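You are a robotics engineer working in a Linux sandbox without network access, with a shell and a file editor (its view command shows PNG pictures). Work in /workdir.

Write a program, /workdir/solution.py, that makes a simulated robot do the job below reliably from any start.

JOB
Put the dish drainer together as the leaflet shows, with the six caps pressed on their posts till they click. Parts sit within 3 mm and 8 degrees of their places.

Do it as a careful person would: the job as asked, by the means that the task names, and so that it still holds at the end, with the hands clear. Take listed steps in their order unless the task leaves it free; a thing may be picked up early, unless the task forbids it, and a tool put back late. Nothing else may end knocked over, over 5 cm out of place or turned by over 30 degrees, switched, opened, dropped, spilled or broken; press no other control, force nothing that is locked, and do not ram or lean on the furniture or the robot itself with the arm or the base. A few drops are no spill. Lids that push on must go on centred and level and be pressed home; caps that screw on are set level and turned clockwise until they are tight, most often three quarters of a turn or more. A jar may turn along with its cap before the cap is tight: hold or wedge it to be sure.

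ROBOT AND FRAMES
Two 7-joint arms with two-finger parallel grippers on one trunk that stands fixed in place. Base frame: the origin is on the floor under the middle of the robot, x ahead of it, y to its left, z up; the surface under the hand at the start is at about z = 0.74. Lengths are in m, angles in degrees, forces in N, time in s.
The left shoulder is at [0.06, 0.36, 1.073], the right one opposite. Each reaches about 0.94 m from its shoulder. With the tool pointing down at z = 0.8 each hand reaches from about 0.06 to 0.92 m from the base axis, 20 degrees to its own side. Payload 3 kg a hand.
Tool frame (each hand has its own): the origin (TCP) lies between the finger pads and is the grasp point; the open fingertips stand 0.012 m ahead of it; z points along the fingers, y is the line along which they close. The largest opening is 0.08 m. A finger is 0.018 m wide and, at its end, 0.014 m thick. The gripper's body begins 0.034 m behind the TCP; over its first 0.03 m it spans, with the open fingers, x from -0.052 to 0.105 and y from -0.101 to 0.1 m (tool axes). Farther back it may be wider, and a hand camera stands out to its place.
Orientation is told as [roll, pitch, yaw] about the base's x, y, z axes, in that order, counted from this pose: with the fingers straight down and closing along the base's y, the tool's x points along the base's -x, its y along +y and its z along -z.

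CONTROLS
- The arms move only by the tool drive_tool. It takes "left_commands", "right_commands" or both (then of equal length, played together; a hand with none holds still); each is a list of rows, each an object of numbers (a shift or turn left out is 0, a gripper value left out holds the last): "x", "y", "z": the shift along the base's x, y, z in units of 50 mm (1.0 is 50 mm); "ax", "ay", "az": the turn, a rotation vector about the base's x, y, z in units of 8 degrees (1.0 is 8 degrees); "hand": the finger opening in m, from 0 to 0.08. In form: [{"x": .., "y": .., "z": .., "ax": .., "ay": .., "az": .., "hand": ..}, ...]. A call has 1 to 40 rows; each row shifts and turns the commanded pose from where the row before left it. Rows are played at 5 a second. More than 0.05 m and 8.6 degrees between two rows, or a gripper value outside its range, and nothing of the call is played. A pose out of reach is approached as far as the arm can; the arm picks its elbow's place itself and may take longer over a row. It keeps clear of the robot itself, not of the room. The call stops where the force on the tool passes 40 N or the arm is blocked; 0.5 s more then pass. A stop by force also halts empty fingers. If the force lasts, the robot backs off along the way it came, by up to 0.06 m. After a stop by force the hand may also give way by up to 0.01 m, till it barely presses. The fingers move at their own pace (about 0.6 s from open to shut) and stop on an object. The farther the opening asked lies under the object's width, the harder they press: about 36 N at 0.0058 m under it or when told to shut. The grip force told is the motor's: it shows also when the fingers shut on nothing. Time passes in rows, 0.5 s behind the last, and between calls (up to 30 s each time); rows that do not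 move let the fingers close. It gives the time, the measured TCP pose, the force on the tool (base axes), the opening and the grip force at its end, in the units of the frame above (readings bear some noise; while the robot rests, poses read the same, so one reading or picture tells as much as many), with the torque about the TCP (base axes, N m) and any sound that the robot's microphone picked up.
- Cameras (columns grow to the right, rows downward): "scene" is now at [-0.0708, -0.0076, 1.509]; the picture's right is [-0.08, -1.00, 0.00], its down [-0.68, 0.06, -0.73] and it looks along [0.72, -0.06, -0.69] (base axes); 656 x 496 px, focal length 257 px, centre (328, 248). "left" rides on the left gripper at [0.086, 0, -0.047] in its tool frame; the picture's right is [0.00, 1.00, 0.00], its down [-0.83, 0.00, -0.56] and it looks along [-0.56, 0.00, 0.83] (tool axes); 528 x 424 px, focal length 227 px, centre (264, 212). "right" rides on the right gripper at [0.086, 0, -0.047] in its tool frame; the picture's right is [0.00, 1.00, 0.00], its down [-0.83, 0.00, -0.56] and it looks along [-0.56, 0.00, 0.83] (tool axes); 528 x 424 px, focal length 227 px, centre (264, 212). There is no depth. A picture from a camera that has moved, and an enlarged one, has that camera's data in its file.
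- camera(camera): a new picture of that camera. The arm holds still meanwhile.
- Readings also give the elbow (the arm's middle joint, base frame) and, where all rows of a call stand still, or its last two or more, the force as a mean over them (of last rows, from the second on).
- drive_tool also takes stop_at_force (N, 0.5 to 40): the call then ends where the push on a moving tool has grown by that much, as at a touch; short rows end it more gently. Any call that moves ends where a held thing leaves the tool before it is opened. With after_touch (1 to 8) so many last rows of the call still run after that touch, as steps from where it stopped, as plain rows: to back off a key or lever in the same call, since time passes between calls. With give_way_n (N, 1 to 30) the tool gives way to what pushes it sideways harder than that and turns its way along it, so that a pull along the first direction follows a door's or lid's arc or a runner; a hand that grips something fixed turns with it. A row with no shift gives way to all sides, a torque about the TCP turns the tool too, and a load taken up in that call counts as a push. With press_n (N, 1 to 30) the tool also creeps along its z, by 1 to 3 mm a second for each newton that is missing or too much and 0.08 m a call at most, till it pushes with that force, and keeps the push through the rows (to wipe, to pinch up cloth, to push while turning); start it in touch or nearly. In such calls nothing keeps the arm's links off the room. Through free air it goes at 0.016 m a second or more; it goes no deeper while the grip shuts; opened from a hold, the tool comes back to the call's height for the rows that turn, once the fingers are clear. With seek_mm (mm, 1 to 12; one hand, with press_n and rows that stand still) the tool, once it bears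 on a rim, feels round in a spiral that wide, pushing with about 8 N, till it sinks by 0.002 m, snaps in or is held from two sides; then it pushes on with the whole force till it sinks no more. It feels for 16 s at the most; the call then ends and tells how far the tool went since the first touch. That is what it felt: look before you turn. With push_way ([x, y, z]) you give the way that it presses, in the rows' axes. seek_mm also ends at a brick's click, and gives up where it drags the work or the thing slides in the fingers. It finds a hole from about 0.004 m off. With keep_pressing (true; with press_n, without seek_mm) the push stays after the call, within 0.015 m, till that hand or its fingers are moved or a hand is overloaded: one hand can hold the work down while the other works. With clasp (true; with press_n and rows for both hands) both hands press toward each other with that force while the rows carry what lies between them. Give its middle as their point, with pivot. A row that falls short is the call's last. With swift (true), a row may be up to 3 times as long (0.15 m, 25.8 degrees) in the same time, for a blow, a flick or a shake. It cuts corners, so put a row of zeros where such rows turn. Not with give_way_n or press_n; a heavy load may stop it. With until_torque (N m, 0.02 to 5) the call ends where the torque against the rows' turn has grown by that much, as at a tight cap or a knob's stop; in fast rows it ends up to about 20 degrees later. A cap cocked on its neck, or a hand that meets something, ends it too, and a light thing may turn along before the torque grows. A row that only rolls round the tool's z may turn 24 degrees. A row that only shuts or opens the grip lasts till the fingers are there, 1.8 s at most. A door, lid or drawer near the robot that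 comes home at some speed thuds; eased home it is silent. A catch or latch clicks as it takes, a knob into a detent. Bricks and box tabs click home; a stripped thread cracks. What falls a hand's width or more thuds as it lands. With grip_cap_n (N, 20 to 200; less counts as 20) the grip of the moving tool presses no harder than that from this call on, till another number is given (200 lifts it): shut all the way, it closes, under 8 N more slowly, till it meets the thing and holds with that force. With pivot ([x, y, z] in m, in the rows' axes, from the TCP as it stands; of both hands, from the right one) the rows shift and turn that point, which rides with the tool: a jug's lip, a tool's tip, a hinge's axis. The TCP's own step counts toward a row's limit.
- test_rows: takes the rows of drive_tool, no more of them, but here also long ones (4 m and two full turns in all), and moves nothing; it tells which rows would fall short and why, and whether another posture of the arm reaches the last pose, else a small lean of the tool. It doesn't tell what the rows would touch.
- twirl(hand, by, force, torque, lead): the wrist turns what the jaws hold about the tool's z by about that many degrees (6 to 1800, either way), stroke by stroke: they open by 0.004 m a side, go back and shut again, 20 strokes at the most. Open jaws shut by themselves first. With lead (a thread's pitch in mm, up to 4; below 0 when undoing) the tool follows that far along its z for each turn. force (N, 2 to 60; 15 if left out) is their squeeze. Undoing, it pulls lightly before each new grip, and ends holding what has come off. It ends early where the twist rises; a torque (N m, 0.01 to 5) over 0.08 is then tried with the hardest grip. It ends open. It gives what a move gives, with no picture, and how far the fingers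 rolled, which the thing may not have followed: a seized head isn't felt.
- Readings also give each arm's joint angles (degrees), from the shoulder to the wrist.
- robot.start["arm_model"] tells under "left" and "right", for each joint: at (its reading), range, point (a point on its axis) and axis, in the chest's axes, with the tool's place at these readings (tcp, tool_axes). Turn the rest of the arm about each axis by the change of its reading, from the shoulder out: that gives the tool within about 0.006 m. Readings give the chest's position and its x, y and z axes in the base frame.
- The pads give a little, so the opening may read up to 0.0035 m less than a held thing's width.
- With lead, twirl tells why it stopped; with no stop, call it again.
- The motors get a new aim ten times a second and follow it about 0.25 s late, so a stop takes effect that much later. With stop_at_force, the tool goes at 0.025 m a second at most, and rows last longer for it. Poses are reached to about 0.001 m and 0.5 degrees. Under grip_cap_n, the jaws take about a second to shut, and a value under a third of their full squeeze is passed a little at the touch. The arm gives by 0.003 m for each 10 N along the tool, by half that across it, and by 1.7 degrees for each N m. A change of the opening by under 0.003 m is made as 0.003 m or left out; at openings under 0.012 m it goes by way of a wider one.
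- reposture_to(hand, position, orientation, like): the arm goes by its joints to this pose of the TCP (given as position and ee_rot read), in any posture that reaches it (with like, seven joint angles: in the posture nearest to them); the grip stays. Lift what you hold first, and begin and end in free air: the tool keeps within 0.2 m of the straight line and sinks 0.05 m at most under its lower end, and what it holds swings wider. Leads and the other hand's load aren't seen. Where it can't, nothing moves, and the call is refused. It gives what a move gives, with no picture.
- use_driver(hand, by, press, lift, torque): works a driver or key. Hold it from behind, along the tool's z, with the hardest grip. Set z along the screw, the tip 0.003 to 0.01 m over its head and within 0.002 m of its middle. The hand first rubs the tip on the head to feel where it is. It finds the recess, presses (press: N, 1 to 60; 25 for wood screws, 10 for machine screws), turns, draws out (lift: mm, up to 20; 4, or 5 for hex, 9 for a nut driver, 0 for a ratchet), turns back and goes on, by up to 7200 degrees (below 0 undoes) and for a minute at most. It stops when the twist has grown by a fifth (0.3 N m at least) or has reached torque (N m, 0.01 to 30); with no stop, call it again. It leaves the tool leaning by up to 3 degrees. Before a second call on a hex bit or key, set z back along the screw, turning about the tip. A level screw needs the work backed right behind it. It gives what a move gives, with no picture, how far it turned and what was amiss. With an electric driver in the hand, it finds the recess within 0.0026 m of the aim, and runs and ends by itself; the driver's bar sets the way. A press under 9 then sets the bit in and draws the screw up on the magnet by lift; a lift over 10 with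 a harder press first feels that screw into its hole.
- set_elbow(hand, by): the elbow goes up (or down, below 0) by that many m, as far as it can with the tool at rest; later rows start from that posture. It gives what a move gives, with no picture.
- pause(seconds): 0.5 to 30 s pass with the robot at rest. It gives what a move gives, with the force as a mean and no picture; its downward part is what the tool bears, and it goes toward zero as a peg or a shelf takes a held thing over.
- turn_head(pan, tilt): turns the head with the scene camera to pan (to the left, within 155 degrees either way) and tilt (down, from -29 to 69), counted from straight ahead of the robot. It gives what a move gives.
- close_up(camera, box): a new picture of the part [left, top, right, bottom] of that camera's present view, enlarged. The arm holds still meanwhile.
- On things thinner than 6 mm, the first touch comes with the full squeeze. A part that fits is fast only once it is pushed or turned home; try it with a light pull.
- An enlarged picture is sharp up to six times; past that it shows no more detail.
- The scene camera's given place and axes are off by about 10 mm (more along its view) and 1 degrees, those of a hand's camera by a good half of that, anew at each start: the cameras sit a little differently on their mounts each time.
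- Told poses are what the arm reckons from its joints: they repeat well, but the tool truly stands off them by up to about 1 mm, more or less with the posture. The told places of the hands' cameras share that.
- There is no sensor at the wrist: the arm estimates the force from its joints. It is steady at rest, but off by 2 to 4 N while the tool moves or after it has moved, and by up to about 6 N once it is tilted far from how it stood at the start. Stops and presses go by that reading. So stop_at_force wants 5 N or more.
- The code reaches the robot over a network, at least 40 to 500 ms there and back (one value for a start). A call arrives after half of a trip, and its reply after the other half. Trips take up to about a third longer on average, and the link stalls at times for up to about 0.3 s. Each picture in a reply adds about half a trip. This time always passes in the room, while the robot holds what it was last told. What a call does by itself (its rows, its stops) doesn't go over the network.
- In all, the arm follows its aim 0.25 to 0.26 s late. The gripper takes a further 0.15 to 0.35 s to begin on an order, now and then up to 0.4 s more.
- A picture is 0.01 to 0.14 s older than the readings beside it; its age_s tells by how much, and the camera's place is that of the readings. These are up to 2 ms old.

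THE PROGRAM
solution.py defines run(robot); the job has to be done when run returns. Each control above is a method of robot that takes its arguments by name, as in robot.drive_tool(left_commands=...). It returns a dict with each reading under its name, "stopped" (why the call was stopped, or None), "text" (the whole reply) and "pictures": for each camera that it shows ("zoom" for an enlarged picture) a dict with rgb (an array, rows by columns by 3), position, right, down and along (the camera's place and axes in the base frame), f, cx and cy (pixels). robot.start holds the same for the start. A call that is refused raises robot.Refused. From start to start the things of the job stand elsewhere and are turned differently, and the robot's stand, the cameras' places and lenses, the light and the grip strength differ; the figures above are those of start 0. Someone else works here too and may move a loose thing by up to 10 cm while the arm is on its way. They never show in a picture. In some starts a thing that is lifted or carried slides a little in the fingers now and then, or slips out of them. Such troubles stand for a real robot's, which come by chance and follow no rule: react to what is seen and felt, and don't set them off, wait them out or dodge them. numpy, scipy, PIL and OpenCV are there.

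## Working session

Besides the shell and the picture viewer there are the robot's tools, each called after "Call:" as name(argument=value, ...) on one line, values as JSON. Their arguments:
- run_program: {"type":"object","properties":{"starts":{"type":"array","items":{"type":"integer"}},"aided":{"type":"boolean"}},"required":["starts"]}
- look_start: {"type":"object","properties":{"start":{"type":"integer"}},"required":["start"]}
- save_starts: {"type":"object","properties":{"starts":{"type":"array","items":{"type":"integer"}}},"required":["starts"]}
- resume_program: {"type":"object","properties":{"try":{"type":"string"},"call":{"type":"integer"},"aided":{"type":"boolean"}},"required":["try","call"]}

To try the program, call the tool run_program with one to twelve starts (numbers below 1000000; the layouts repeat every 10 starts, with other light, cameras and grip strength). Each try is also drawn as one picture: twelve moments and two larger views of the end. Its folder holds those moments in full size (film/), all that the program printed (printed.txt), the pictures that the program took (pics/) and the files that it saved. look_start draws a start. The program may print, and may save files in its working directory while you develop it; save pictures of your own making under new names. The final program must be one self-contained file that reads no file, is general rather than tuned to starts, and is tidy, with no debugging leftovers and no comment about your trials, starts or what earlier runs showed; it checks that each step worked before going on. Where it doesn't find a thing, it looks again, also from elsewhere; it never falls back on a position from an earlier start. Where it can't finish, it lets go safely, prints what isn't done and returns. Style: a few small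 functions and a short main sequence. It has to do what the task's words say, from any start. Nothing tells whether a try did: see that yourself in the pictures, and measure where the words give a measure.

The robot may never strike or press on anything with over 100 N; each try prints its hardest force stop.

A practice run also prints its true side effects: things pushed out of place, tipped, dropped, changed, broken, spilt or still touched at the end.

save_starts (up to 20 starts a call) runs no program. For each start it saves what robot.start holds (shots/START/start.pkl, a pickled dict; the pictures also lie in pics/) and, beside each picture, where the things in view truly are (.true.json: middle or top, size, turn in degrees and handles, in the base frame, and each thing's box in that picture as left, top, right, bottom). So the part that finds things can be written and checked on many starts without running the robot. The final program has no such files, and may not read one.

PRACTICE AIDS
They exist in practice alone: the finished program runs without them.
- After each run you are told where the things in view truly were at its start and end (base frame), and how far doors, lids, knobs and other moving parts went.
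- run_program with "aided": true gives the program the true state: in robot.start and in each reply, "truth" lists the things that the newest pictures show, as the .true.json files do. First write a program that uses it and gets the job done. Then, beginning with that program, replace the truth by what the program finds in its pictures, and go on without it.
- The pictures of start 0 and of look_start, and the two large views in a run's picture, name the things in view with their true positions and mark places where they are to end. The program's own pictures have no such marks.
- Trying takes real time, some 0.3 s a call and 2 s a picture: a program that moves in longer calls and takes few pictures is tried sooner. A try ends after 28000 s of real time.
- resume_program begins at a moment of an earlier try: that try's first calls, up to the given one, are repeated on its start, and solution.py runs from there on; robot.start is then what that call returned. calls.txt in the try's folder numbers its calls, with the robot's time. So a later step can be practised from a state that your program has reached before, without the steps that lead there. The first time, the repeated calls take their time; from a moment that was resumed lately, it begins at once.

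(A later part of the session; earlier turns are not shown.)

```bash
cd /workdir; cat src/e_plan.py
```

```text
# ---------------------------------------------------------------- planning moves

class Bench:
    """The two arms and everything that has been found on the table."""

    def __init__(self, robot):
        self.left, self.right = Arm(robot, "left", 1), Arm(robot, "right", -1)
        self.arms, self.parts = (self.left, self.right), []
        self.fixed = np.zeros((1, 4))       # spheres for the parts' stands and the leaflet
        self.front = None                   # x of the table's front edge
        self.patience = 45                  # so many more troubles are put up with

    def all(self, *kinds):
        return [part for part in self.parts if part.kind in kinds]

    def loose(self, *kinds):
        return [part for part in self.all(*kinds) if part.place is None]

    def mounted(self):
        return [part for part in self.parts if part.place is not None]

    def others(self, part):
        return [other for other in self.parts if other is not part and other.kind not in (MAT, PAN)]

    def obstacles(self, without=None):
        return np.vstack([self.fixed] + [part.body for part in self.parts if part is not without])

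    @property
    def busy(self):
        """The arm that holds something, if any does."""
        return next((arm for arm in self.arms if arm.load), None)

    @property
    def pan(self):
        return self.all(PAN)[0]

    def shift(self, tray, pose):
        """Gives a tray a new pose; what is mounted on the pan goes along with it."""
        for part in self.mounted() if tray.kind is PAN else ():
            part.pose = pose @ part.place
        tray.pose = pose

    def floor(self, point):
        """The height of the pan's floor, the mat or the table under a point."""
        trays = [PAN_FLOOR if tray.kind is PAN else 0.004 for tray in self.all(PAN, MAT) if tray.spans(point)]
        return TABLE + 0.001 + max(trays, default=0.0)


@dataclass(eq=False)
class Goal:
    """Where a part may be let go: in its place, or, at a cost, on a free spot."""
    pose: np.ndarray
    drop: float
    cost: float = 0.0
    floor: float = TABLE


@dataclass(eq=False)
class Way:
    """How a hand takes a part, slides it or lets it go."""
    cost: float
    arm: Arm
    tool: np.ndarray
    turn: np.ndarray = None     # a turn about its own z that leaves the part looking the same
    drop: float = 0.0           # it is let go so far above its goal
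    goal: Goal = None
    opening: float = 0.0        # of the fingers that slide it


@dataclass(eq=False)
class Move:
    cost: float
    part: Part
    grip: Grip
    take: Way
    put: Way


@cache
def turns(period):
    return [frame(yaw=yaw) for yaw in range(0, 360, period or 15)]


def effort(arm, tool):
    """How awkward a tool pose is for the arm: 0 at best, endless if it is out of reach."""
    lean, spare = angle(tool[:3, 2], -UP), 0.003 if arm.load else 0.006
    if lean > 70 or not (arm.reaches(tool, spare) and arm.reaches(raised(tool, 0.07), spare)):
        return np.inf
    return 100 * max(0.035 - arm.spare_reach(tool), 0) + lean / 12 + abs(arm.wound(tool) + 10) / 100


def backed(tool, grip):
    """Where the hand goes before it rises from a part that it has let go."""
    return tool @ frame(z=-0.03 * grip.fallen)


def crowding(arm, tool, openings, obstacles, start=None):
    """How tight it is to move the jaws at a tool pose and to pass over it: 0 at best, endless if blocked."""
    start, room = tool if start is None else start, 0.008
    rising = (raised(start, height) for height in (0.0, 0.012, 0.025, 0.045, 0.07))
    for pose, opening in [*product([tool], openings), *product(rising, openings[:1])]:
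        room = min(room, arm.room(pose, opening, obstacles))
        if room < -0.001:
            return np.inf
    return 1000 * (0.008 - room) + 8000 * max(0.0015 - room, 0)


def cheapest(ways, tightness, limit):
    """The way that costs least with its effort and tightness added, if that is less than `limit`."""
    best = None
    for way in ways:
        way.cost += effort(way.arm, way.tool) if way.cost < limit else 0
    for way in sorted(ways, key=lambda way: way.cost):
        if way.cost < limit:
            way.cost += tightness(way)
            if way.cost < limit:
                limit, best = way.cost, way
    return best


def crowding_to_take(arm, part, grip, tool, obstacles):
    """Like `crowding`; the part needs a free way, too, as the jaws push it along and as it rises."""
    cost = crowding(arm, tool, grip.shutting, obstacles)
    if cost < np.inf and (grip.slide or part.stray):
        tools = [tool @ frame(y=-grip.slide / 2), *(raised(tool, height) for height in (0, 0.012, 0.024, 0.036))]
        passed = np.vstack([body_at(part.kind, pose @ inv(grip.pose)) for pose in tools])
        if gap(passed, obstacles) < min(gap(part.body, obstacles), 0) - (0.001 if grip.slide else 0.003):
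            return np.inf
    return cost


def way_to_take(arm, part, grip, obstacles, limit=np.inf):
    ways = [Way(0.0, arm, part.pose @ turn @ grip.start, turn) for turn in turns(360 if grip.fallen else part.kind.period)]
    return cheapest(ways, lambda way: crowding_to_take(arm, part, grip, way.tool, obstacles), limit)


def way_to_put(arm, kind, grip, grasp, goals, obstacles, limit=np.inf):
    """The best way to let a part go at one of the goals, with the tool at `grasp` on the part."""
    best = None
    for goal in (goal for goal in goals if goal.cost < limit and (goal.cost or not (kind is CAP and grip.fallen))):
        level = [turn for turn in turns(kind.period) if abs(goal.pose[2] @ turn @ grasp[:, 1]) < 0.8
                 and goal.pose[2] @ turn @ grasp[:, 2] < -0.3]
        ways = [Way(goal.cost + 100 * drop, arm, raised(goal.pose @ turn @ grasp, drop), turn, drop, goal)
                for turn, drop in product(level, np.linspace(0, goal.drop, 4 if goal.drop else 1))]
        best = cheapest([way for way in ways if fingertips(way.tool, grip.loose) > goal.floor],
                        lambda way: crowding(arm, way.tool, [grip.loose], obstacles, backed(way.tool, grip)), limit) or best
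        limit = best.cost if best else limit
    return best


def closings(handle, pose):
    """The nearly level directions along which the jaws can close on a handle."""
    axis = pose[:3, :3] @ handle.axis
    if not handle.rod:
        return [axis, -axis] if abs(axis[2]) < 0.5 else []
    if abs(axis[2]) < 0.97:
        return unit(np.cross([axis, -axis], UP))
    return unit(np.cross(axis, circle(8)))


def grips_for(bench, part):
    """The usual grips for a part that stands; for one that lies, grips from above on its handles."""
    if tilt(part.pose) < (12 if part.kind is CAP else 30):
        return sorted(part.kind.grips, key=lambda grip: grip.cost)
    grips = []
    for rank, handle in enumerate(part.kind.handles):
        centre, opening = apply(part.pose, handle.centre), handle.width + 0.014
        for closing, pitch in product(closings(handle, part.pose), (-24, -12, 0, 15, 30, 36, 42)):
            level, down = frame(*centre), unit(closing * closing[2] - UP)
            level[:3, :3] = np.column_stack([np.cross(closing, down), closing, down])
            tool = level @ frame(pitch=pitch)
            lift = max(bench.floor(centre) + 0.0003 - fingertips(tool, opening), 0)
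            if lift < 0.0135 and crowding(bench.left, raised(tool, lift), [opening], part.body) < np.inf:
                grips.append(Grip(inv(part.pose) @ raised(tool, lift), handle.width, opening, rank / 2 + 300 * lift, fallen=True))
    return sorted(grips, key=lambda grip: grip.cost)


def rough_grips(bench, part):
    """Grips from many sides on any thin piece of a part."""
    body, grips = part.body, []
    spots = thinned(body[np.argsort(norm(body[:, :3] - part.middle, axis=1)), :3], 16)
    for yaw, pitch, roll in product(range(0, 360, 15), (-24, -12, 0, 12, 24, 36, 48), (0, -14, 14, -28, 28)):
        attitude = hand(yaw=yaw, pitch=pitch) @ frame(roll=roll)
        for spot, shallow in product(spots, (0.0, 0.008)):
            local = (body[:, :3] - spot) @ attitude[:3, :3] + (0, 0, shallow)
            pinched = (abs(local[:, 0]) < 0.009 + body[:, 3] / 2) & (abs(local[:, 2] - 0.002) < 0.01 + body[:, 3] / 2) & (abs(local[:, 1]) < 0.02)
            low, high = (local[:, 1] - body[:, 3])[pinched].min(), (local[:, 1] + body[:, 3])[pinched].max()
            tool = attitude.copy()
            tool[:3, 3] = spot + attitude[:3, :3] @ (0, (low + high) / 2, -shallow)
            opening, excess = high - low + 0.009, high - low - max(handle.width for handle in part.kind.handles if handle.width < 0.03)
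            if excess < 0.006 and fingertips(tool, opening) > bench.floor(spot):
                cost = 600 * (shallow + max(excess, 0)) + 60 * norm(spot - part.middle) + abs(roll) / 10
                grips.append(Grip(inv(part.pose) @ tool, high - low, opening, cost, fallen=True, rough=True))
    return sorted(grips, key=lambda grip: grip.cost)


def free_spots(bench, part):
    """A few roomy spots on the table between the mats' outer edges, the ones near the pan first."""
    pan, spots = bench.pan, []
    right, left = sorted(mat.middle[1] for mat in bench.all(MAT))
    flat = np.array(list(product(bench.front + np.arange(0.07, 0.36, 0.015), np.arange(right - 0.09, left + 0.09, 0.015), [TABLE])))
    room = cKDTree(bench.obstacles(part)[:, :2]).query(flat[:, :2])[0]
    merit = np.minimum(room, 0.09) - 0.1 * norm(flat - pan.middle, axis=1) - 0.3 * np.maximum(flat[:, 0] - bench.front - 0.2, 0)
    merit -= part.rested * (norm(flat - part.middle, axis=1) < 0.07)
    for spot in flat[np.argsort(-merit)]:
        if len(spots) < 6 and not pan.spans(spot) and all(norm(spot - other) > 0.09 for other in spots):
            spots.append(spot)
    return spots


def rests_for(bench, part):
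    """Goals at which a part may be set down for a new grip, best with its top toward the nearer arm."""
    kind, obstacles, goals = part.kind, bench.obstacles(part), []
    for (rank, (pitch, roll)), (far, spot) in product(enumerate(kind.rests), enumerate(free_spots(bench, part))):
        arm, attitude, floor = bench.arms[int(spot[1] < 0)], frame(pitch=pitch, roll=roll), bench.floor(spot)
        toward = bearing(arm.shoulder - spot) - bearing(attitude[:3, 2])
        for yaw, cost in ((toward + 45 * arm.side, 12), (toward + 180, 24)) if pitch or roll else ((0, 12),):
            body = body_at(kind, frame(yaw=yaw) @ attitude)
            pose = frame(*spot[:2] - body[:, :2].mean(0), floor + 0.002 - (body[:, 2] - body[:, 3]).min(), yaw) @ attitude
            if gap(body_at(kind, pose), obstacles) > 0.008:
                drop = 0.06 if kind in RAILS and rank else 0.009
                goals.append(Goal(pose, drop, cost + 15 * rank + far + 60 * (kind.hidden > 0), floor))
    return sorted(goals, key=lambda goal: goal.cost)


def dumps_for(bench, part):
    """Goals at which a part may be set down as it lies now."""
    obstacles, goals = bench.obstacles(part), []
    for (far, spot), yaw in product(enumerate(free_spots(bench, part)), range(0, 360, 45)):
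        attitude, floor = frame(yaw=yaw) @ frame(*-part.middle) @ part.pose, bench.floor(spot)
        body = body_at(part.kind, attitude)
        pose = frame(*spot[:2], floor + 0.002 - (body[:, 2] - body[:, 3]).min()) @ attitude
        if gap(body_at(part.kind, pose), obstacles) > 0.008:
            goals.append(Goal(pose, 0.012, 12 + far, floor))
    return goals


def rescue(bench, parts):
    for part in parts:
        move = plan(bench, part, dumps_for(bench, part), bench.obstacles(part), np.inf, rough_grips)
        if move:
            return move


def plan(bench, part, goals, obstacles, limit=np.inf, grips=grips_for):
    """The best move, if one costs less than `limit`, that takes a part to one of the goals."""
    best = None
    for grip, arm in product(grips(bench, part), bench.arms):
        if grip.cost < limit and norm(part.middle - arm.shoulder) < 0.98:
            take = way_to_take(arm, part, grip, obstacles, limit - grip.cost)
            put = take and way_to_put(arm, part.kind, grip, grip.pose, goals, obstacles, limit - grip.cost - take.cost)
            if put:
                limit = grip.cost + take.cost + put.cost
                best = Move(limit, part, grip, take, put)
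    return best


def easiest(bench, parts, goal):
    """The easiest move that brings one of these parts to a goal or nearer to it, as the robot confirms."""
    for _ in range(12):
        best = None
        for part in parts:
            may_rest = part.rested < 4 and (part.stray or part.kind.hidden < 0)
            goals = [goal] + (rests_for(bench, part) if may_rest else [])
            best = plan(bench, part, goals, bench.obstacles(part), best.cost if best else np.inf) or best
        if best is None or confirmed(bench, best.take.arm, best.take.tool, best.put.tool):
            return best
    return None


def way_to_touch(bench, part, shift, obstacles):
    """The best way to put a fingertip on the top of a part and to slide it by `shift`."""
    tops = part.body[:, :3] + np.outer(part.body[:, 3], UP)
    tops = tops[tops[:, 2] > tops[:, 2].max() - 0.002]
    tips = [(0.0, 0.0)] + [(opening, side * y) for opening, y in ((0.0, 0.013), (0.05, 0.024)) for side in (-1, 1)]
    edges = [(0, -0.009), (0, 0), (0, 0.009), (15, -0.009), (35, -0.009), (-15, 0.009), (-26, 0.009)]
    ways = []
    for top, yaw, (pitch, x) in product(thinned(tops[np.argsort(norm(tops - part.middle, axis=1))], 9), range(0, 360, 15), edges):
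        tool = hand(*top, heading(part.pose) + yaw, pitch)
        for opening, y in tips:
            cost = 100 * (norm(top - part.middle) + abs(x)) + 3 * (y != 0) + 100 * opening
            ways += [Way(cost, arm, tool @ frame(-x, -y, -0.012), opening=opening) for arm in bench.arms if norm(top - arm.shoulder) < 0.95]
    return cheapest(ways, lambda way: sum(crowding(way.arm, frame(*share * shift) @ way.tool, [way.opening], obstacles) / 2
                                          for share in (0, 0.5, 1)) + effort(way.arm, frame(*shift) @ way.tool), 60)


def way_to_slide(bench, part, goal, limit):
    """A shift of a part to a roomier spot, from where it is brought on for less than `limit`, and the way to touch it."""
    obstacles, shifts = bench.obstacles(part), []
    around = cKDTree(obstacles[obstacles[:, 2] > TABLE + 0.015, :2])
    for way, length in product(apply(frame(yaw=heading(part.pose)), circle(12)), (0.015, 0.025, 0.035, 0.05, 0.07, 0.09, 0.11)):
        swept = np.vstack([part.body + (*share * length * way, 0) for share in np.linspace(0, 1, int(length / 0.008) + 2)])
        if gap(swept, obstacles) > min(gap(part.body, obstacles), 0.002) - 0.0015:
            room = min(around.query(part.body[:, :2] + length * way[:2])[0].min(), 0.11)
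            shifts.append((0.3 * length + 0.1 * length * way[0] - room, length * way))
    shifts = [shift for _, shift in sorted(shifts, key=lambda entry: entry[0])[:8 if part.kind is CAP else 30]]
    goals = [goal] + rests_for(bench, part) * part.stray
    for most, shift in product((5, limit), shifts):
        if plan(bench, replace(part, pose=frame(*shift) @ part.pose), goals, obstacles, most):
            way = way_to_touch(bench, part, shift, obstacles)
            if way:
                return part, shift, way
    return None


def swing(arm, start, goal):
    """Poses from one to another, clear of the wall and turning the way that the last joint allows."""
    lean = np.radians(angle(start[:3, 2], goal[:3, 2])) * unit(np.cross(start[:3, 2], goal[:3, 2]))
    turn = arm.side * (arm.wound(goal) - arm.wound(start))
    turn += (heading(inv(goal) @ twist([0, 0, 0, *lean]) @ start) - turn + 180) % 360 - 180
    poses = []
    for share in np.linspace(0, 1, int(max(distance(start, goal) / 0.02, abs(turn) / 7, np.degrees(norm(lean)) / 7)) + 2):
        pose = twist([0, 0, 0, *share * lean]) @ start @ frame(yaw=-share * turn)
        pose[:3, 3] = (1 - share) * start[:3, 3] + share * goal[:3, 3]
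        poses.append(frame(y=max(-arm.spare_side(pose), 0)) @ pose)
    return poses


def free(arm, tool, obstacles):
    if arm.load:
        body = body_at(arm.load.kind, tool @ arm.hold)
        if gap(body, obstacles) < 0.012 or body[:, 2].min() < TABLE + 0.025:
            return False
    return arm.room(tool, max(arm.opening, arm.width), obstacles) > 0.012


def make_room(bench, arm):
    other = bench.arms[arm is bench.left]
    if distance(other.aim, other.home) > 0.02:
        travel(bench, other, other.home)


def confirmed(bench, arm, *tools):
    """Asks the robot whether the arm gets to these tool poses in turn; one that it doesn't is noted."""
    make_room(bench, arm)
    path = [arm.aim]
    for tool in tools:
        over = raised(tool, 0.06)
        path += [*swing(arm, path[-1], over)[4::4], over, tool, over]
        if not arm.could_drive(path):
            arm.refused.append(tool)
            return False
    return True


def travel(bench, arm, goal):
    """Straight up, across at the lowest height that is clear, and straight down to the goal."""
    if goal is not arm.home:
        make_room(bench, arm)
    obstacles, direct = bench.obstacles(arm.load), swing(arm, arm.aim, goal)
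    for height in min(arm.aim[2, 3], goal[2, 3]) + np.arange(0, 0.25, 0.015):
        path = [raised(pose, max(height - pose[2, 3], 0)) for pose in direct]
        if all(free(arm, pose, obstacles) for pose in path):
            break
    if not arm.drive(*path[:-1:2], path[-1], goal):
        if not arm.load or arm.holding():
            arm.refused.append(goal)
        raise Trouble(f"the {arm.name} arm did not get where it was sent")


def viewpoints(bench, arm, point, reach, angles):
    """Tool poses that the arm can take to look at a point from `reach` away, at these (yaw, pitch)."""
    poses = []
    for yaw, pitch in angles:
        camera = hand(yaw=yaw, pitch=pitch) @ MOUNT
        tool = hand(*point - camera[:3, 3] - reach * camera[:3, 2], yaw, pitch)
        farther = (frame(*-back * camera[:3, 2]) @ tool for back in np.arange(0, 0.2, 0.01))
        poses += [tool for tool in farther if tool[2, 3] > TABLE + 0.15 and arm.reaches(tool, 0.015)
                  and arm.room(tool, 0.08, bench.obstacles()) > 0.02][:1]
    return poses


def tour(bench, arm, point, reach, angles, around=None, count=None):
    """Up to `count` pictures of a point from several sides, enlarged `around` some points if given."""
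    views, arm.opening = [], 0.08
    for tool in viewpoints(bench, arm, np.asarray(point), reach, angles)[:count]:
        travel(bench, arm, tool)
        views.append(arm.look(around))
    if not views:
        raise Trouble(f"the {arm.name} arm finds no place to look from")
    return views
```

```bash
cd /workdir; cat src/f_survey.py
```

```text
# ---------------------------------------------------------------- the first look round

SLIGHT = np.arange(-9, 10, 3)


def usual_yaws(kind):
    if not kind.period:
        return [0]
    return range(0, 180, 10) if kind is HOLDER else SLIGHT + 90 * (kind is HOOP)


def collect(bench, views, wanted, centre, half, yaws=usual_yaws):
    """Adds what is still missing of the wanted {kind: number}; true if nothing is missing then."""
    for kind, count in wanted.items():
        missing = count - len(bench.all(kind))
        if missing > 0:
            others = bench.all(MAT) if kind is MAT else bench.others(None)
            bench.parts += find(views, kind, centre, half, yaws(kind), missing, others)
    return all(len(bench.all(kind)) >= count for kind, count in wanted.items())


def survey(bench, arm, views, wanted, centre, half):
    """Finds the wanted parts; where these views don't show them all, it looks from elsewhere."""
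    if collect(bench, views, wanted, centre, half):
        return
    for x, y, yaw in ((-0.05, 0.1, -30), (-0.05, -0.1, 30), (0.05, 0, 0)):
        views = tour(bench, arm, np.r_[centre[:2], TABLE] + (x, y, 0), 0.33, [(yaw, 0)])
        if collect(bench, views, wanted, centre, half) or collect(bench, views, wanted, centre, half + 0.1, all_yaws):
            return
    raise Trouble("not found: " + ", ".join(k.name for k, count in wanted.items() if len(bench.all(k)) < count))


def table_edge(bench, arm, views, guess):
    """A point on the edge of the table that is near a guess, whose x points inward."""
    points, way = along([(0, -0.12, 0), (0, 0.12, 0)], 0.008)
    rows = edge_rows(points, way, X, 1, 0, WOOD)
    shifts = np.outer(np.arange(-0.08, 0.08, 0.002), guess[:3, 0])
    for angles in ((0, 25), (20 * arm.side, 0), (-20 * arm.side, 10)):
        views = views or tour(bench, arm, guess[:3, 3], 0.26, [angles])
        score, pose = search(views, lambda eye: rows, [guess @ frame(yaw=yaw) for yaw in SLIGHT], shifts, 0.004)[0]
        if score > 0.25:
            return pose[:3, 3]
        views = []
    raise Trouble("the table's edge is not found")


def survey_side(bench, arm, landmarks, wanted):
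    """Calibrates one hand's camera on the landmarks of its side, then finds the other parts there."""
    guess = np.array([0.72, 0.33 * arm.side, TABLE])
    views = tour(bench, arm, guess, 0.36, [(0, 0)])
    survey(bench, arm, views, landmarks, guess, 0.28)
    parts = sorted(bench.all(*landmarks), key=lambda part: part.pose[0, 3])[:3]
    middle = np.mean([part.middle for part in parts], axis=0)
    if arm is bench.right:
        arm.wall = table_edge(bench, arm, views, frame(middle[0] + 0.1, middle[1] - 0.2, TABLE, 90))[1] - 0.016
    angles = [(-90, 35), (-90, 0), (-45, 0), (0, 20), (0, -15), (45, 0), (80, 20)]
    views = tour(bench, arm, middle, 0.22, [(yaw * arm.side, pitch) for yaw, pitch in angles])
    balance(arm, views, middle)
    calibrate(arm, views, parts)
    bench.parts = [part for part in bench.parts if part.kind not in landmarks or part in parts]
    centre = (middle[0] + 0.08, middle[1] + 0.04 * (arm is bench.right), TABLE)
    views = views[3:4] + tour(bench, arm, centre, 0.33, [(-25, 0), (20, 0)])
    survey(bench, arm, views, landmarks | wanted, centre, 0.26)


def keep_out(bench, middle):
    """Spheres for the stands that the parts wait in, and for the leaflet behind the pan."""
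    feet = np.vstack([part.body[part.kind.body[:, 2] < part.kind.hidden - 0.001] for part in bench.parts])
    leaflet = [balls(middle + [(0.26, -0.2, z), (0.26, 0.2, z)], 0.04) for z in np.arange(0.03, 0.3, 0.05)]
    return np.vstack([np.c_[feet[:, :3], np.minimum(feet[:, 3] + 0.002, 0.007)], *leaflet])


def survey_all(bench):
    """Finds every part and the table's front edge."""
    for arm in bench.arms:
        arm.drive(arm.home)
    survey_side(bench, bench.right, {HOOP: 6}, {CAP: 6, MAT: 1})
    survey_side(bench, bench.left, {PLATE_RAIL: 2, CUP_RAIL: 1}, {PEG: 3, HOLDER: 1, DIVIDER: 1, MAT: 2})
    middle = np.mean([mat.middle for mat in bench.all(MAT)], axis=0)
    survey(bench, bench.left, tour(bench, bench.left, middle, 0.26, [(-40, 0), (0, 0)]), {PAN: 1}, middle, 0.15)
    bench.fixed = keep_out(bench, middle)
    bench.front = table_edge(bench, bench.left, [], frame(middle[0] - 0.2, middle[1], TABLE))[0]
```

```bash
cd /workdir; cat src/c_arm.py src/d_find.py
```

```text
# ---------------------------------------------------------------- the arms

MOUNT = frame(0.0857, 0, -0.0476, pitch=-34.26) @ frame(yaw=90)
PALM = np.array([((-0.022, -0.102, -0.060), (0.022, 0.102, -0.034)),
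                 ((-0.032, -0.102, -0.100), (0.032, 0.102, -0.060)),
                 ((-0.052, -0.018, -0.085), (-0.020, 0.018, -0.038)),
                 ((0.020, -0.020, -0.110), (0.100, 0.020, -0.060)),
                 ((0.066, -0.021, -0.070), (0.110, 0.021, -0.034)),
                 ((-0.050, -0.050, -0.260), (0.050, 0.050, -0.100))])
FINGER = np.array([((-0.009, 0.000, -0.007), (0.009, 0.0155, 0.012)),
                   ((-0.011, 0.006, -0.017), (0.011, 0.022, -0.007)),
                   ((-0.012, 0.010, -0.036), (0.012, 0.029, -0.017))])
PALM_CORNERS = np.array([corner for box in PALM for corner in product(*box.T)])


class Trouble(Exception):
    """A step did not go as planned; `part` may no longer be where it was seen."""

    def __init__(self, text, part=None):
        super().__init__(text)
        self.part = part


def finger_boxes(opening):
    boxes = FINGER + (0, opening / 2, 0)
    return np.vstack([boxes, np.sort(boxes * (1, -1, 1), axis=1)])


def fingertips(tool, opening):
    """The height of the fingers' lowest corner."""
    boxes = finger_boxes(opening)
    return tool[2, 3] + np.minimum(*(boxes.transpose(1, 0, 2) * tool[2, :3])).sum(1).min()


def step_between(start, end):
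    """The shift and the rotation vector, in degrees, from one pose to another."""
    return end[:3, 3] - start[:3, 3], Rotation.from_matrix(end[:3, :3] @ start[:3, :3].T).as_rotvec(degrees=True)


def between(start, end, share):
    shift, turn = step_between(start, end)
    pose = frame(*start[:3, 3] + share * shift)
    pose[:3, :3] = Rotation.from_rotvec(share * turn, degrees=True).as_matrix() @ start[:3, :3]
    return pose


def distance(a, b):
    return norm(a[:3, 3] - b[:3, 3])


class Arm:
    """One arm: its readings, its commanded pose (`aim`), its camera and what it holds."""

    def __init__(self, robot, name, side):
        self.robot, self.name, self.side = robot, name, side
        self.shoulder = np.array([0.06, 0.36 * side, 1.073])
        self.home = hand(0.40, 0.42 * side, 1.02)
        self.mount, self.gain, self.bias, self.wall = MOUNT, np.ones(3), np.zeros(3), -1.0
        self.load = self.grip = self.hold = self.source = None
        self.refused, self.jams, self.snapped = [], 0, False
        self.note(robot.start)
        self.aim, self.opening = self.pose, 0.08

    def note(self, reply):
        roll, pitch, yaw = reply[f"{self.name}_ee_rot"]
        self.pose = hand(*reply[f"{self.name}_position"] + self.bias, yaw, pitch, roll)
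        self.width, self.text = reply[f"{self.name}_width"], reply["text"]
        self.snapped |= "snap" in reply["text"] or "click" in reply["text"]

    def rows(self, poses, pace, turning):
        rows = []
        for last, pose in zip([self.aim, *poses], poses):
            shift, turn = step_between(last, pose)
            count = int(max(norm(shift) / pace, norm(turn) / turning)) + 1
            values = np.r_[shift / 0.05, turn / 8] / count
            rows += [dict(zip(("x", "y", "z", "ax", "ay", "az"), values.tolist()), hand=self.opening)] * count
        return rows

    def drive(self, *poses, pace=0.04, **options):
        """Moves through these poses, `pace` m a row. True if it got to the last."""
        rows = self.rows([*poses, poses[-1]], pace, 7.5)
        for first in range(0, len(rows), 40):
            reply = self.robot.drive_tool(**{f"{self.name}_commands": rows[first:first + 40]}, **options)
            self.note(reply)
            if reply["stopped"]:
                self.aim = self.pose
                return False
        arrived = distance(self.pose, poses[-1]) < 0.015
        self.aim = poses[-1] if arrived else self.pose
        return arrived

    def could_drive(self, poses):
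        reply = self.robot.test_rows(**{f"{self.name}_commands": self.rows(poses, 1.0, 90)})
        if "every row is in reach" not in reply["text"]: log('  TEST', tdesc(poses[-1]), reply["text"][:400])
        return "every row is in reach" in reply["text"]

    def fingers(self, opening):
        self.opening = opening
        self.drive(self.aim, self.aim)

    def holding(self):
        return max(0.0012, self.grip.width - 0.0035) < self.width < self.grip.width + 0.0005

    def look(self, points=None):
        """A picture, enlarged around the points if any are given. It also tells where the tool is."""
        if points is None:
            picture = self.robot.camera(camera=self.name)["pictures"][self.name]
        else:
            whole = self.robot.start["pictures"][self.name]
            size = np.array(whole["rgb"].shape[1::-1])
            local = apply(inv(self.pose @ self.mount), points[:, :3])
            pixels = np.clip(size / 2 + whole["f"] * local[:, :2] / np.maximum(local[:, 2:], 0.01), 0, size)
            half = size / 2 * np.clip(((np.ptp(pixels, axis=0) + 70) / size).max(), 0.3, 1)
            centre = np.clip((pixels.min(0) + pixels.max(0)) / 2, half, size - half)
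            box = np.r_[centre - half, centre + half].round().astype(int).tolist()
            picture = self.robot.close_up(camera=self.name, box=box)["pictures"]["zoom"]
        view = View(picture, self)
        self.bias = self.bias + view.tool[:3, 3] - self.pose[:3, 3]
        self.pose = view.tool
        self.aim = between(self.aim, self.pose, 0.4 if distance(self.aim, self.pose) < 0.002 else 1.0)
        return view

    def wrist(self, pose):
        """Where the wrist's middle is, with the arm stretched toward this tool pose."""
        flange = apply(pose, (0, 0, -0.207))
        back = self.shoulder - flange
        return flange + 0.088 * unit(back - pose[:3, 2] * (back @ pose[:3, 2]))

    def spare_reach(self, pose):
        return 0.7194 - norm(self.wrist(pose) - self.shoulder)

    def wound(self, pose):
        """The angle of the last joint at this tool pose; it can go from -209 to 119."""
        x, y, _ = self.wrist(pose) - self.shoulder
        return (self.side * (heading(pose) - np.degrees(np.arctan2(y, x))) + 225) % 360 - 225

    def spare_side(self, pose):
        """How far the hand stays from whatever stands beside the table's right edge."""
        return min(apply(pose, PALM_CORNERS)[:, 1].min(), self.wrist(pose)[1] - 0.08) - self.wall

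    def reaches(self, pose, spare=0.006):
        return (self.spare_reach(pose) > spare and -188 < self.wound(pose) < 98 and self.spare_side(pose) > 0
                and not any(distance(pose, other) < 0.03 and norm(pose - other) < 0.4 for other in self.refused))

    def room(self, pose, opening, obstacles):
        """The least gap between the hand at this pose and the table or the spheres given."""
        local = apply(inv(pose), obstacles[:, :3])
        near = norm(local - (0, 0, -0.06), axis=1) < 0.17
        boxes, points = np.vstack([PALM, finger_boxes(opening)]), local[near, None]
        outside = np.maximum(np.maximum(boxes[:, 0] - points, points - boxes[:, 1]), 0)
        return min((norm(outside, axis=2) - obstacles[near, 3:]).min(initial=0.03),
                   (norm(obstacles[:, :3] - self.wrist(pose), axis=1) - obstacles[:, 3]).min(initial=1) - 0.07,
                   apply(pose, PALM_CORNERS)[:, 2].min() - TABLE - 0.006)


# ---------------------------------------------------------------- finding parts

@dataclass(eq=False)
class Part:
    kind: Kind
    pose: np.ndarray
    place: np.ndarray = None    # its pose in the pan's frame, once it is put in
    held: bool = False
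    stray: bool = False         # it has left its first place and may lie in any way
    checked: bool = False       # it has just been looked at from all sides
    missing: bool = False       # it has to be looked for
    snapped: bool = False
    rested: int = 0             # how often it has been set down for a new grip
    failures: int = 0           # how often taking it or putting it in has gone wrong

    @property
    def shape(self):
        return self.kind.shape if self.stray else above(self.kind.shape, self.kind.hidden)

    @property
    def freedom(self):
        return (5, 5, 2, 1, 1, 5) if self.stray else self.kind.freedom

    @property
    def middle(self):
        return apply(self.pose, (0, 0, self.kind.height / 2))

    @property
    def body(self):
        return body_at(self.kind, self.pose)

    def spans(self, point):
        """Whether a point lies over this tray."""
        return (abs(apply(inv(self.pose), point)[:2]) < self.kind.body[:, :2].max(0)).all()


def body_at(kind, pose):
    return np.c_[apply(pose, kind.body[:, :3]), kind.body[:, 3]]


def gap(body, other):
    """The least gap between two sets of spheres."""
    apart, nearest = cKDTree(other[:, :3]).query(body[:, :3], k=[1, 2, 3, 4][:len(other)])
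    return (apart - other[nearest, 3] - body[:, 3:]).min()


def outline_of(part):
    return part.kind.outline or part.shape


def snap(views, shape, pose, freedom):
    """Like `fit`, for a pose that may be so far off that wrong edges lie nearer."""
    poses = [pose @ frame(yaw=yaw) for yaw in ((0, -0.7, 0.7) if freedom[5] else (0,))]
    other = search(views, shape, poses, grid(0.004, 0.001), 0.001)[0][1]
    near, far = (fit(views, shape, start, freedom, reach=0.002) for start in (pose, other))
    return far if far[1] > near[1] + 0.04 else near


def settle(views, part, pose):
    """A rough pose made exact, and how well the pictures bear it out, from 0 to 1."""
    pose = fit(views, outline_of(part), pose, part.freedom, reach=1.2 * part.kind.margin)[0]
    return snap(views, part.shape, pose, part.freedom)


def near_guess(views, part, half=0.012):
    """Like `settle`, for a part that may be some millimetres and degrees off its pose."""
    poses = [part.pose @ frame(yaw=yaw) for yaw in ((0, -3, 3) if part.kind.period else (0,))]
    return settle(views, part, search(views, outline_of(part), poses, grid(half, 0.0015), part.kind.margin)[0][1])


def likeness(views, part, pose, edges):
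    """How sure it is, by edges and colour together, that the part is at this pose."""
    colour = scores(views, outline_of(part), pose, np.zeros((1, 3)), part.kind.margin)[0, 0]
    return np.sqrt(edges * max(colour, 0) / 0.8)


def gone(views, part):
    """Whether the pictures show most of a part's place, but not its colour there."""
    kind = part.kind
    core = apply(part.pose, thinned(kind.body[kind.body[:, 2] > kind.hidden, :3], 30))
    match, seen = np.sum([view.colour_at(core, kind.colour) for view in views], axis=(0, 2))
    return seen > 0.5 * len(core) and match < 0.25 * seen


def guesses(views, part, spots, attitude):
    """Rough poses with their scores: the best in each small tile that has the right colour."""
    kind = part.kind
    core = apply(attitude, thinned(kind.body[kind.body[:, 2] > kind.hidden, :3], 12) * (0.97, 0.97, 1))
    match, seen = np.sum([view.colour_at(spots[:, None] + core, kind.colour) for view in views], axis=(0, 3))
    spots = spots[match > 0.5 * np.maximum(seen, 0.5 * len(core))]
    tiles, found = np.round(spots / (8 * kind.margin)), []
    for tile in np.unique(tiles, axis=0):
        inside = spots[(tiles == tile).all(1)]
        found += search(views, outline_of(part), [frame(*inside[0]) @ attitude], inside - inside[0], kind.margin)
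    return found


def all_yaws(kind):
    return range(0, kind.period or 1, 4 if kind.body[:, :2].max() > 0.1 else 8)


def find(views, kind, centre, half, yaws, count=1, others=()):
    """Up to `count` upright parts of a kind within `half` of a point, apart from the others given."""
    model, spots = Part(kind, None), grid(half, 1.2 * kind.margin) + (*centre[:2], 0)
    rough = [guess for yaw in yaws for guess in guesses(views, model, spots, frame(z=kind.foot, yaw=yaw))]
    tried, fitted = [], []
    for score, pose in sorted(rough, key=lambda guess: -guess[0]):
        if score > 0.2 and len(tried) < 3 * count + 3 and all(distance(pose, other) > 5 * kind.margin for other in tried):
            tried.append(pose)
            pose, edges = settle(views, model, pose)
            fitted.append((pose, likeness(views, model, pose, edges)))
    found = []
    for pose, sure in sorted(fitted, key=lambda entry: -entry[1]):
        if sure > 0.35 and all(gap(body_at(kind, pose), other.body) > -0.002 for other in [*found, *others]):
            found.append(Part(kind, pose))
    return found[:count]


def clouds(views, colour, centre, half):
    """The largest clumps of points over the table that have this colour from all sides."""
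    flat = grid(half, 0.003) + (*centre[:2], 0)
    points = np.array([flat + (0, 0, z) for z in TABLE + np.arange(0.003, 0.15, 0.003)])
    match, seen = np.array([view.colour_at(points, colour) for view in views]).transpose(1, 0, 2, 3)
    count = seen.sum(0)
    filled = (count > 1) & ((np.log(np.maximum(match, 0.1)) * seen).sum(0) > -0.3 * count * (count - 1.5))
    filled = filled.reshape(len(points), round(len(flat) ** 0.5), -1)
    labels = ndimage.label(ndimage.binary_dilation(filled, iterations=3))[0][filled]
    points = points[filled.reshape(count.shape)]
    return [points[labels == label] for label in np.argsort(-np.bincount(labels))[:4] if (labels == label).sum() > 10]


def aligned(model, cloud, turn):
    """The pose that lays model points onto a cloud of points, from a first turn."""
    pose, trees, ours, theirs = np.eye(4), (cKDTree(model), cKDTree(cloud)), model, cloud
    for _ in range(12):
        pose[:3, :3], pose[:3, 3] = turn, theirs.mean(0) - turn @ ours.mean(0)
        ours = np.vstack([model, model[trees[0].query(apply(inv(pose), cloud))[1]]])
        theirs = np.vstack([cloud[trees[1].query(apply(pose, model))[1]], cloud])
        left, _, right = np.linalg.svd((theirs - theirs.mean(0)).T @ (ours - ours.mean(0)) + 1e-6 * turn)
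        turn = left @ np.diag([1, 1, np.linalg.det(left @ right)]) @ right
    return pose


def tumbled(views, part, half):
    """Rough poses for a part that may lie in any way within `half` of its last."""
    kind, rough, distinct = part.kind, [], []
    shifts = 0.003 * np.array(list(product((-1, 0, 1), repeat=3)))
    for cloud in clouds(views, kind.colour, part.middle, half):
        poses = [aligned(thinned(kind.body[:, :3], 60), thinned(cloud, 200), turn)
                 for turn in Rotation.random(80, random_state=0).as_matrix()]
        rough += search(views, kind.shape, poses, shifts, 0.002)
    for _, pose in sorted(rough, key=lambda guess: -guess[0]):
        if all(distance(pose, other) > 0.006 or angle(pose[:3, 2], other[:3, 2]) > 20 for other in distinct):
            distinct.append(pose)
    return distinct[:10]


def rolled(kind, pose):
    """A long part turned about its length, so that it lies on its foot or on a side."""
    length = pose[:3, 1]
    level = frame(*apply(pose, (0, 0, kind.height / 2)), heading(pose), 0, 90 - angle(length, UP))
    return [level @ frame(pitch=pitch) @ frame(z=-kind.height / 2) for pitch in (0, 90, -90)]


def find_stray(views, part, half):
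    """The likeliest pose of a part that may lie in any way within `half` of its last, and how sure it is."""
    kind, found = part.kind, []
    poses = [part.pose, *tumbled(views, part, half)]
    if kind in RAILS:
        poses = [other for pose in poses[:4] for other in rolled(kind, pose)]
    poses += [other.pose for other in find(views, kind, part.middle, half, all_yaws(kind), 2)]
    for pose in poses:
        pose, edges = fit(views, kind.shape, fit(views, kind.shape, pose, (5, 5, 5, 15, 15, 15), reach=0.006)[0], (5,) * 6)
        favour = 1.0 if tilt(pose) > 25 else 1.25 if kind in (*RAILS, HOLDER) else 1.05
        found.append((pose, favour * likeness(views, part, pose, edges)))
    return max(found, key=lambda entry: entry[1])


def balance(arm, views, point):
    """Sets a camera's colour gains so that the grey mat round a point looks the same in any light."""
    spots = grid(0.08, 0.005) + (*point[:2], TABLE + 0.005)
    rgb = np.vstack([view.rgb[row, column][seen] for view in views for row, column, seen in [view.cells(view.pixels(spots))]])
    arm.gain = 74 / np.median(rgb[rgb.max(1) < 1.3 * rgb.min(1) + 1], axis=0)


def adjust(arm, parts, sightings):
    """Moves the camera's mount and the parts until all edges seen agree."""
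    damping = np.concatenate([prior((5, 5, 5, 1, 1, 1))] + [prior(part.freedom) for part in parts])
    for reach in np.geomspace(0.02, 0.0006, 8):
        matrix, pull = np.diag(damping), np.zeros(len(damping))
        for view, number, local, planes, sure in sightings:
            points = apply(parts[number].pose, local)
            miss, pixel = misses(view, points, planes)
            lever = np.zeros((len(points), len(parts) + 1, 6))
            lever[:, 0] = -leverage(view, points, planes, view.camera)
            lever[:, number + 1] = leverage(view, points, planes, parts[number].pose)
            lever = lever.reshape(len(points), -1)
            weighted = lever.T * weights(miss, pixel, sure, reach)
            matrix, pull = matrix + weighted @ lever, pull + weighted @ miss
        steps = -np.linalg.solve(matrix, pull).reshape(-1, 6)
        arm.mount = arm.mount @ twist(steps[0])
        for part, step in zip(parts, steps[1:]):
            part.pose = part.pose @ twist(step)


def calibrate(arm, views, parts):
    """Finds how the camera sits on the hand from views of the same parts from several sides."""
    for half in (0.015, 0.003):
        sightings = []
        for view, (number, part) in product(views, enumerate(parts)):
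            pose, sure = near_guess([view], part, half)
            if sure > 0.5:
                points, planes, each = view.trace(view.edges_of(part.shape, pose), 0.0008)
                sightings.append((view, number, apply(inv(pose), points), planes, each))
        adjust(arm, parts, sightings)
    if np.mean([support(views, part.shape, part.pose) for part in parts]) < 0.4:
        raise Trouble(f"the {arm.name} camera's pictures do not agree")
```

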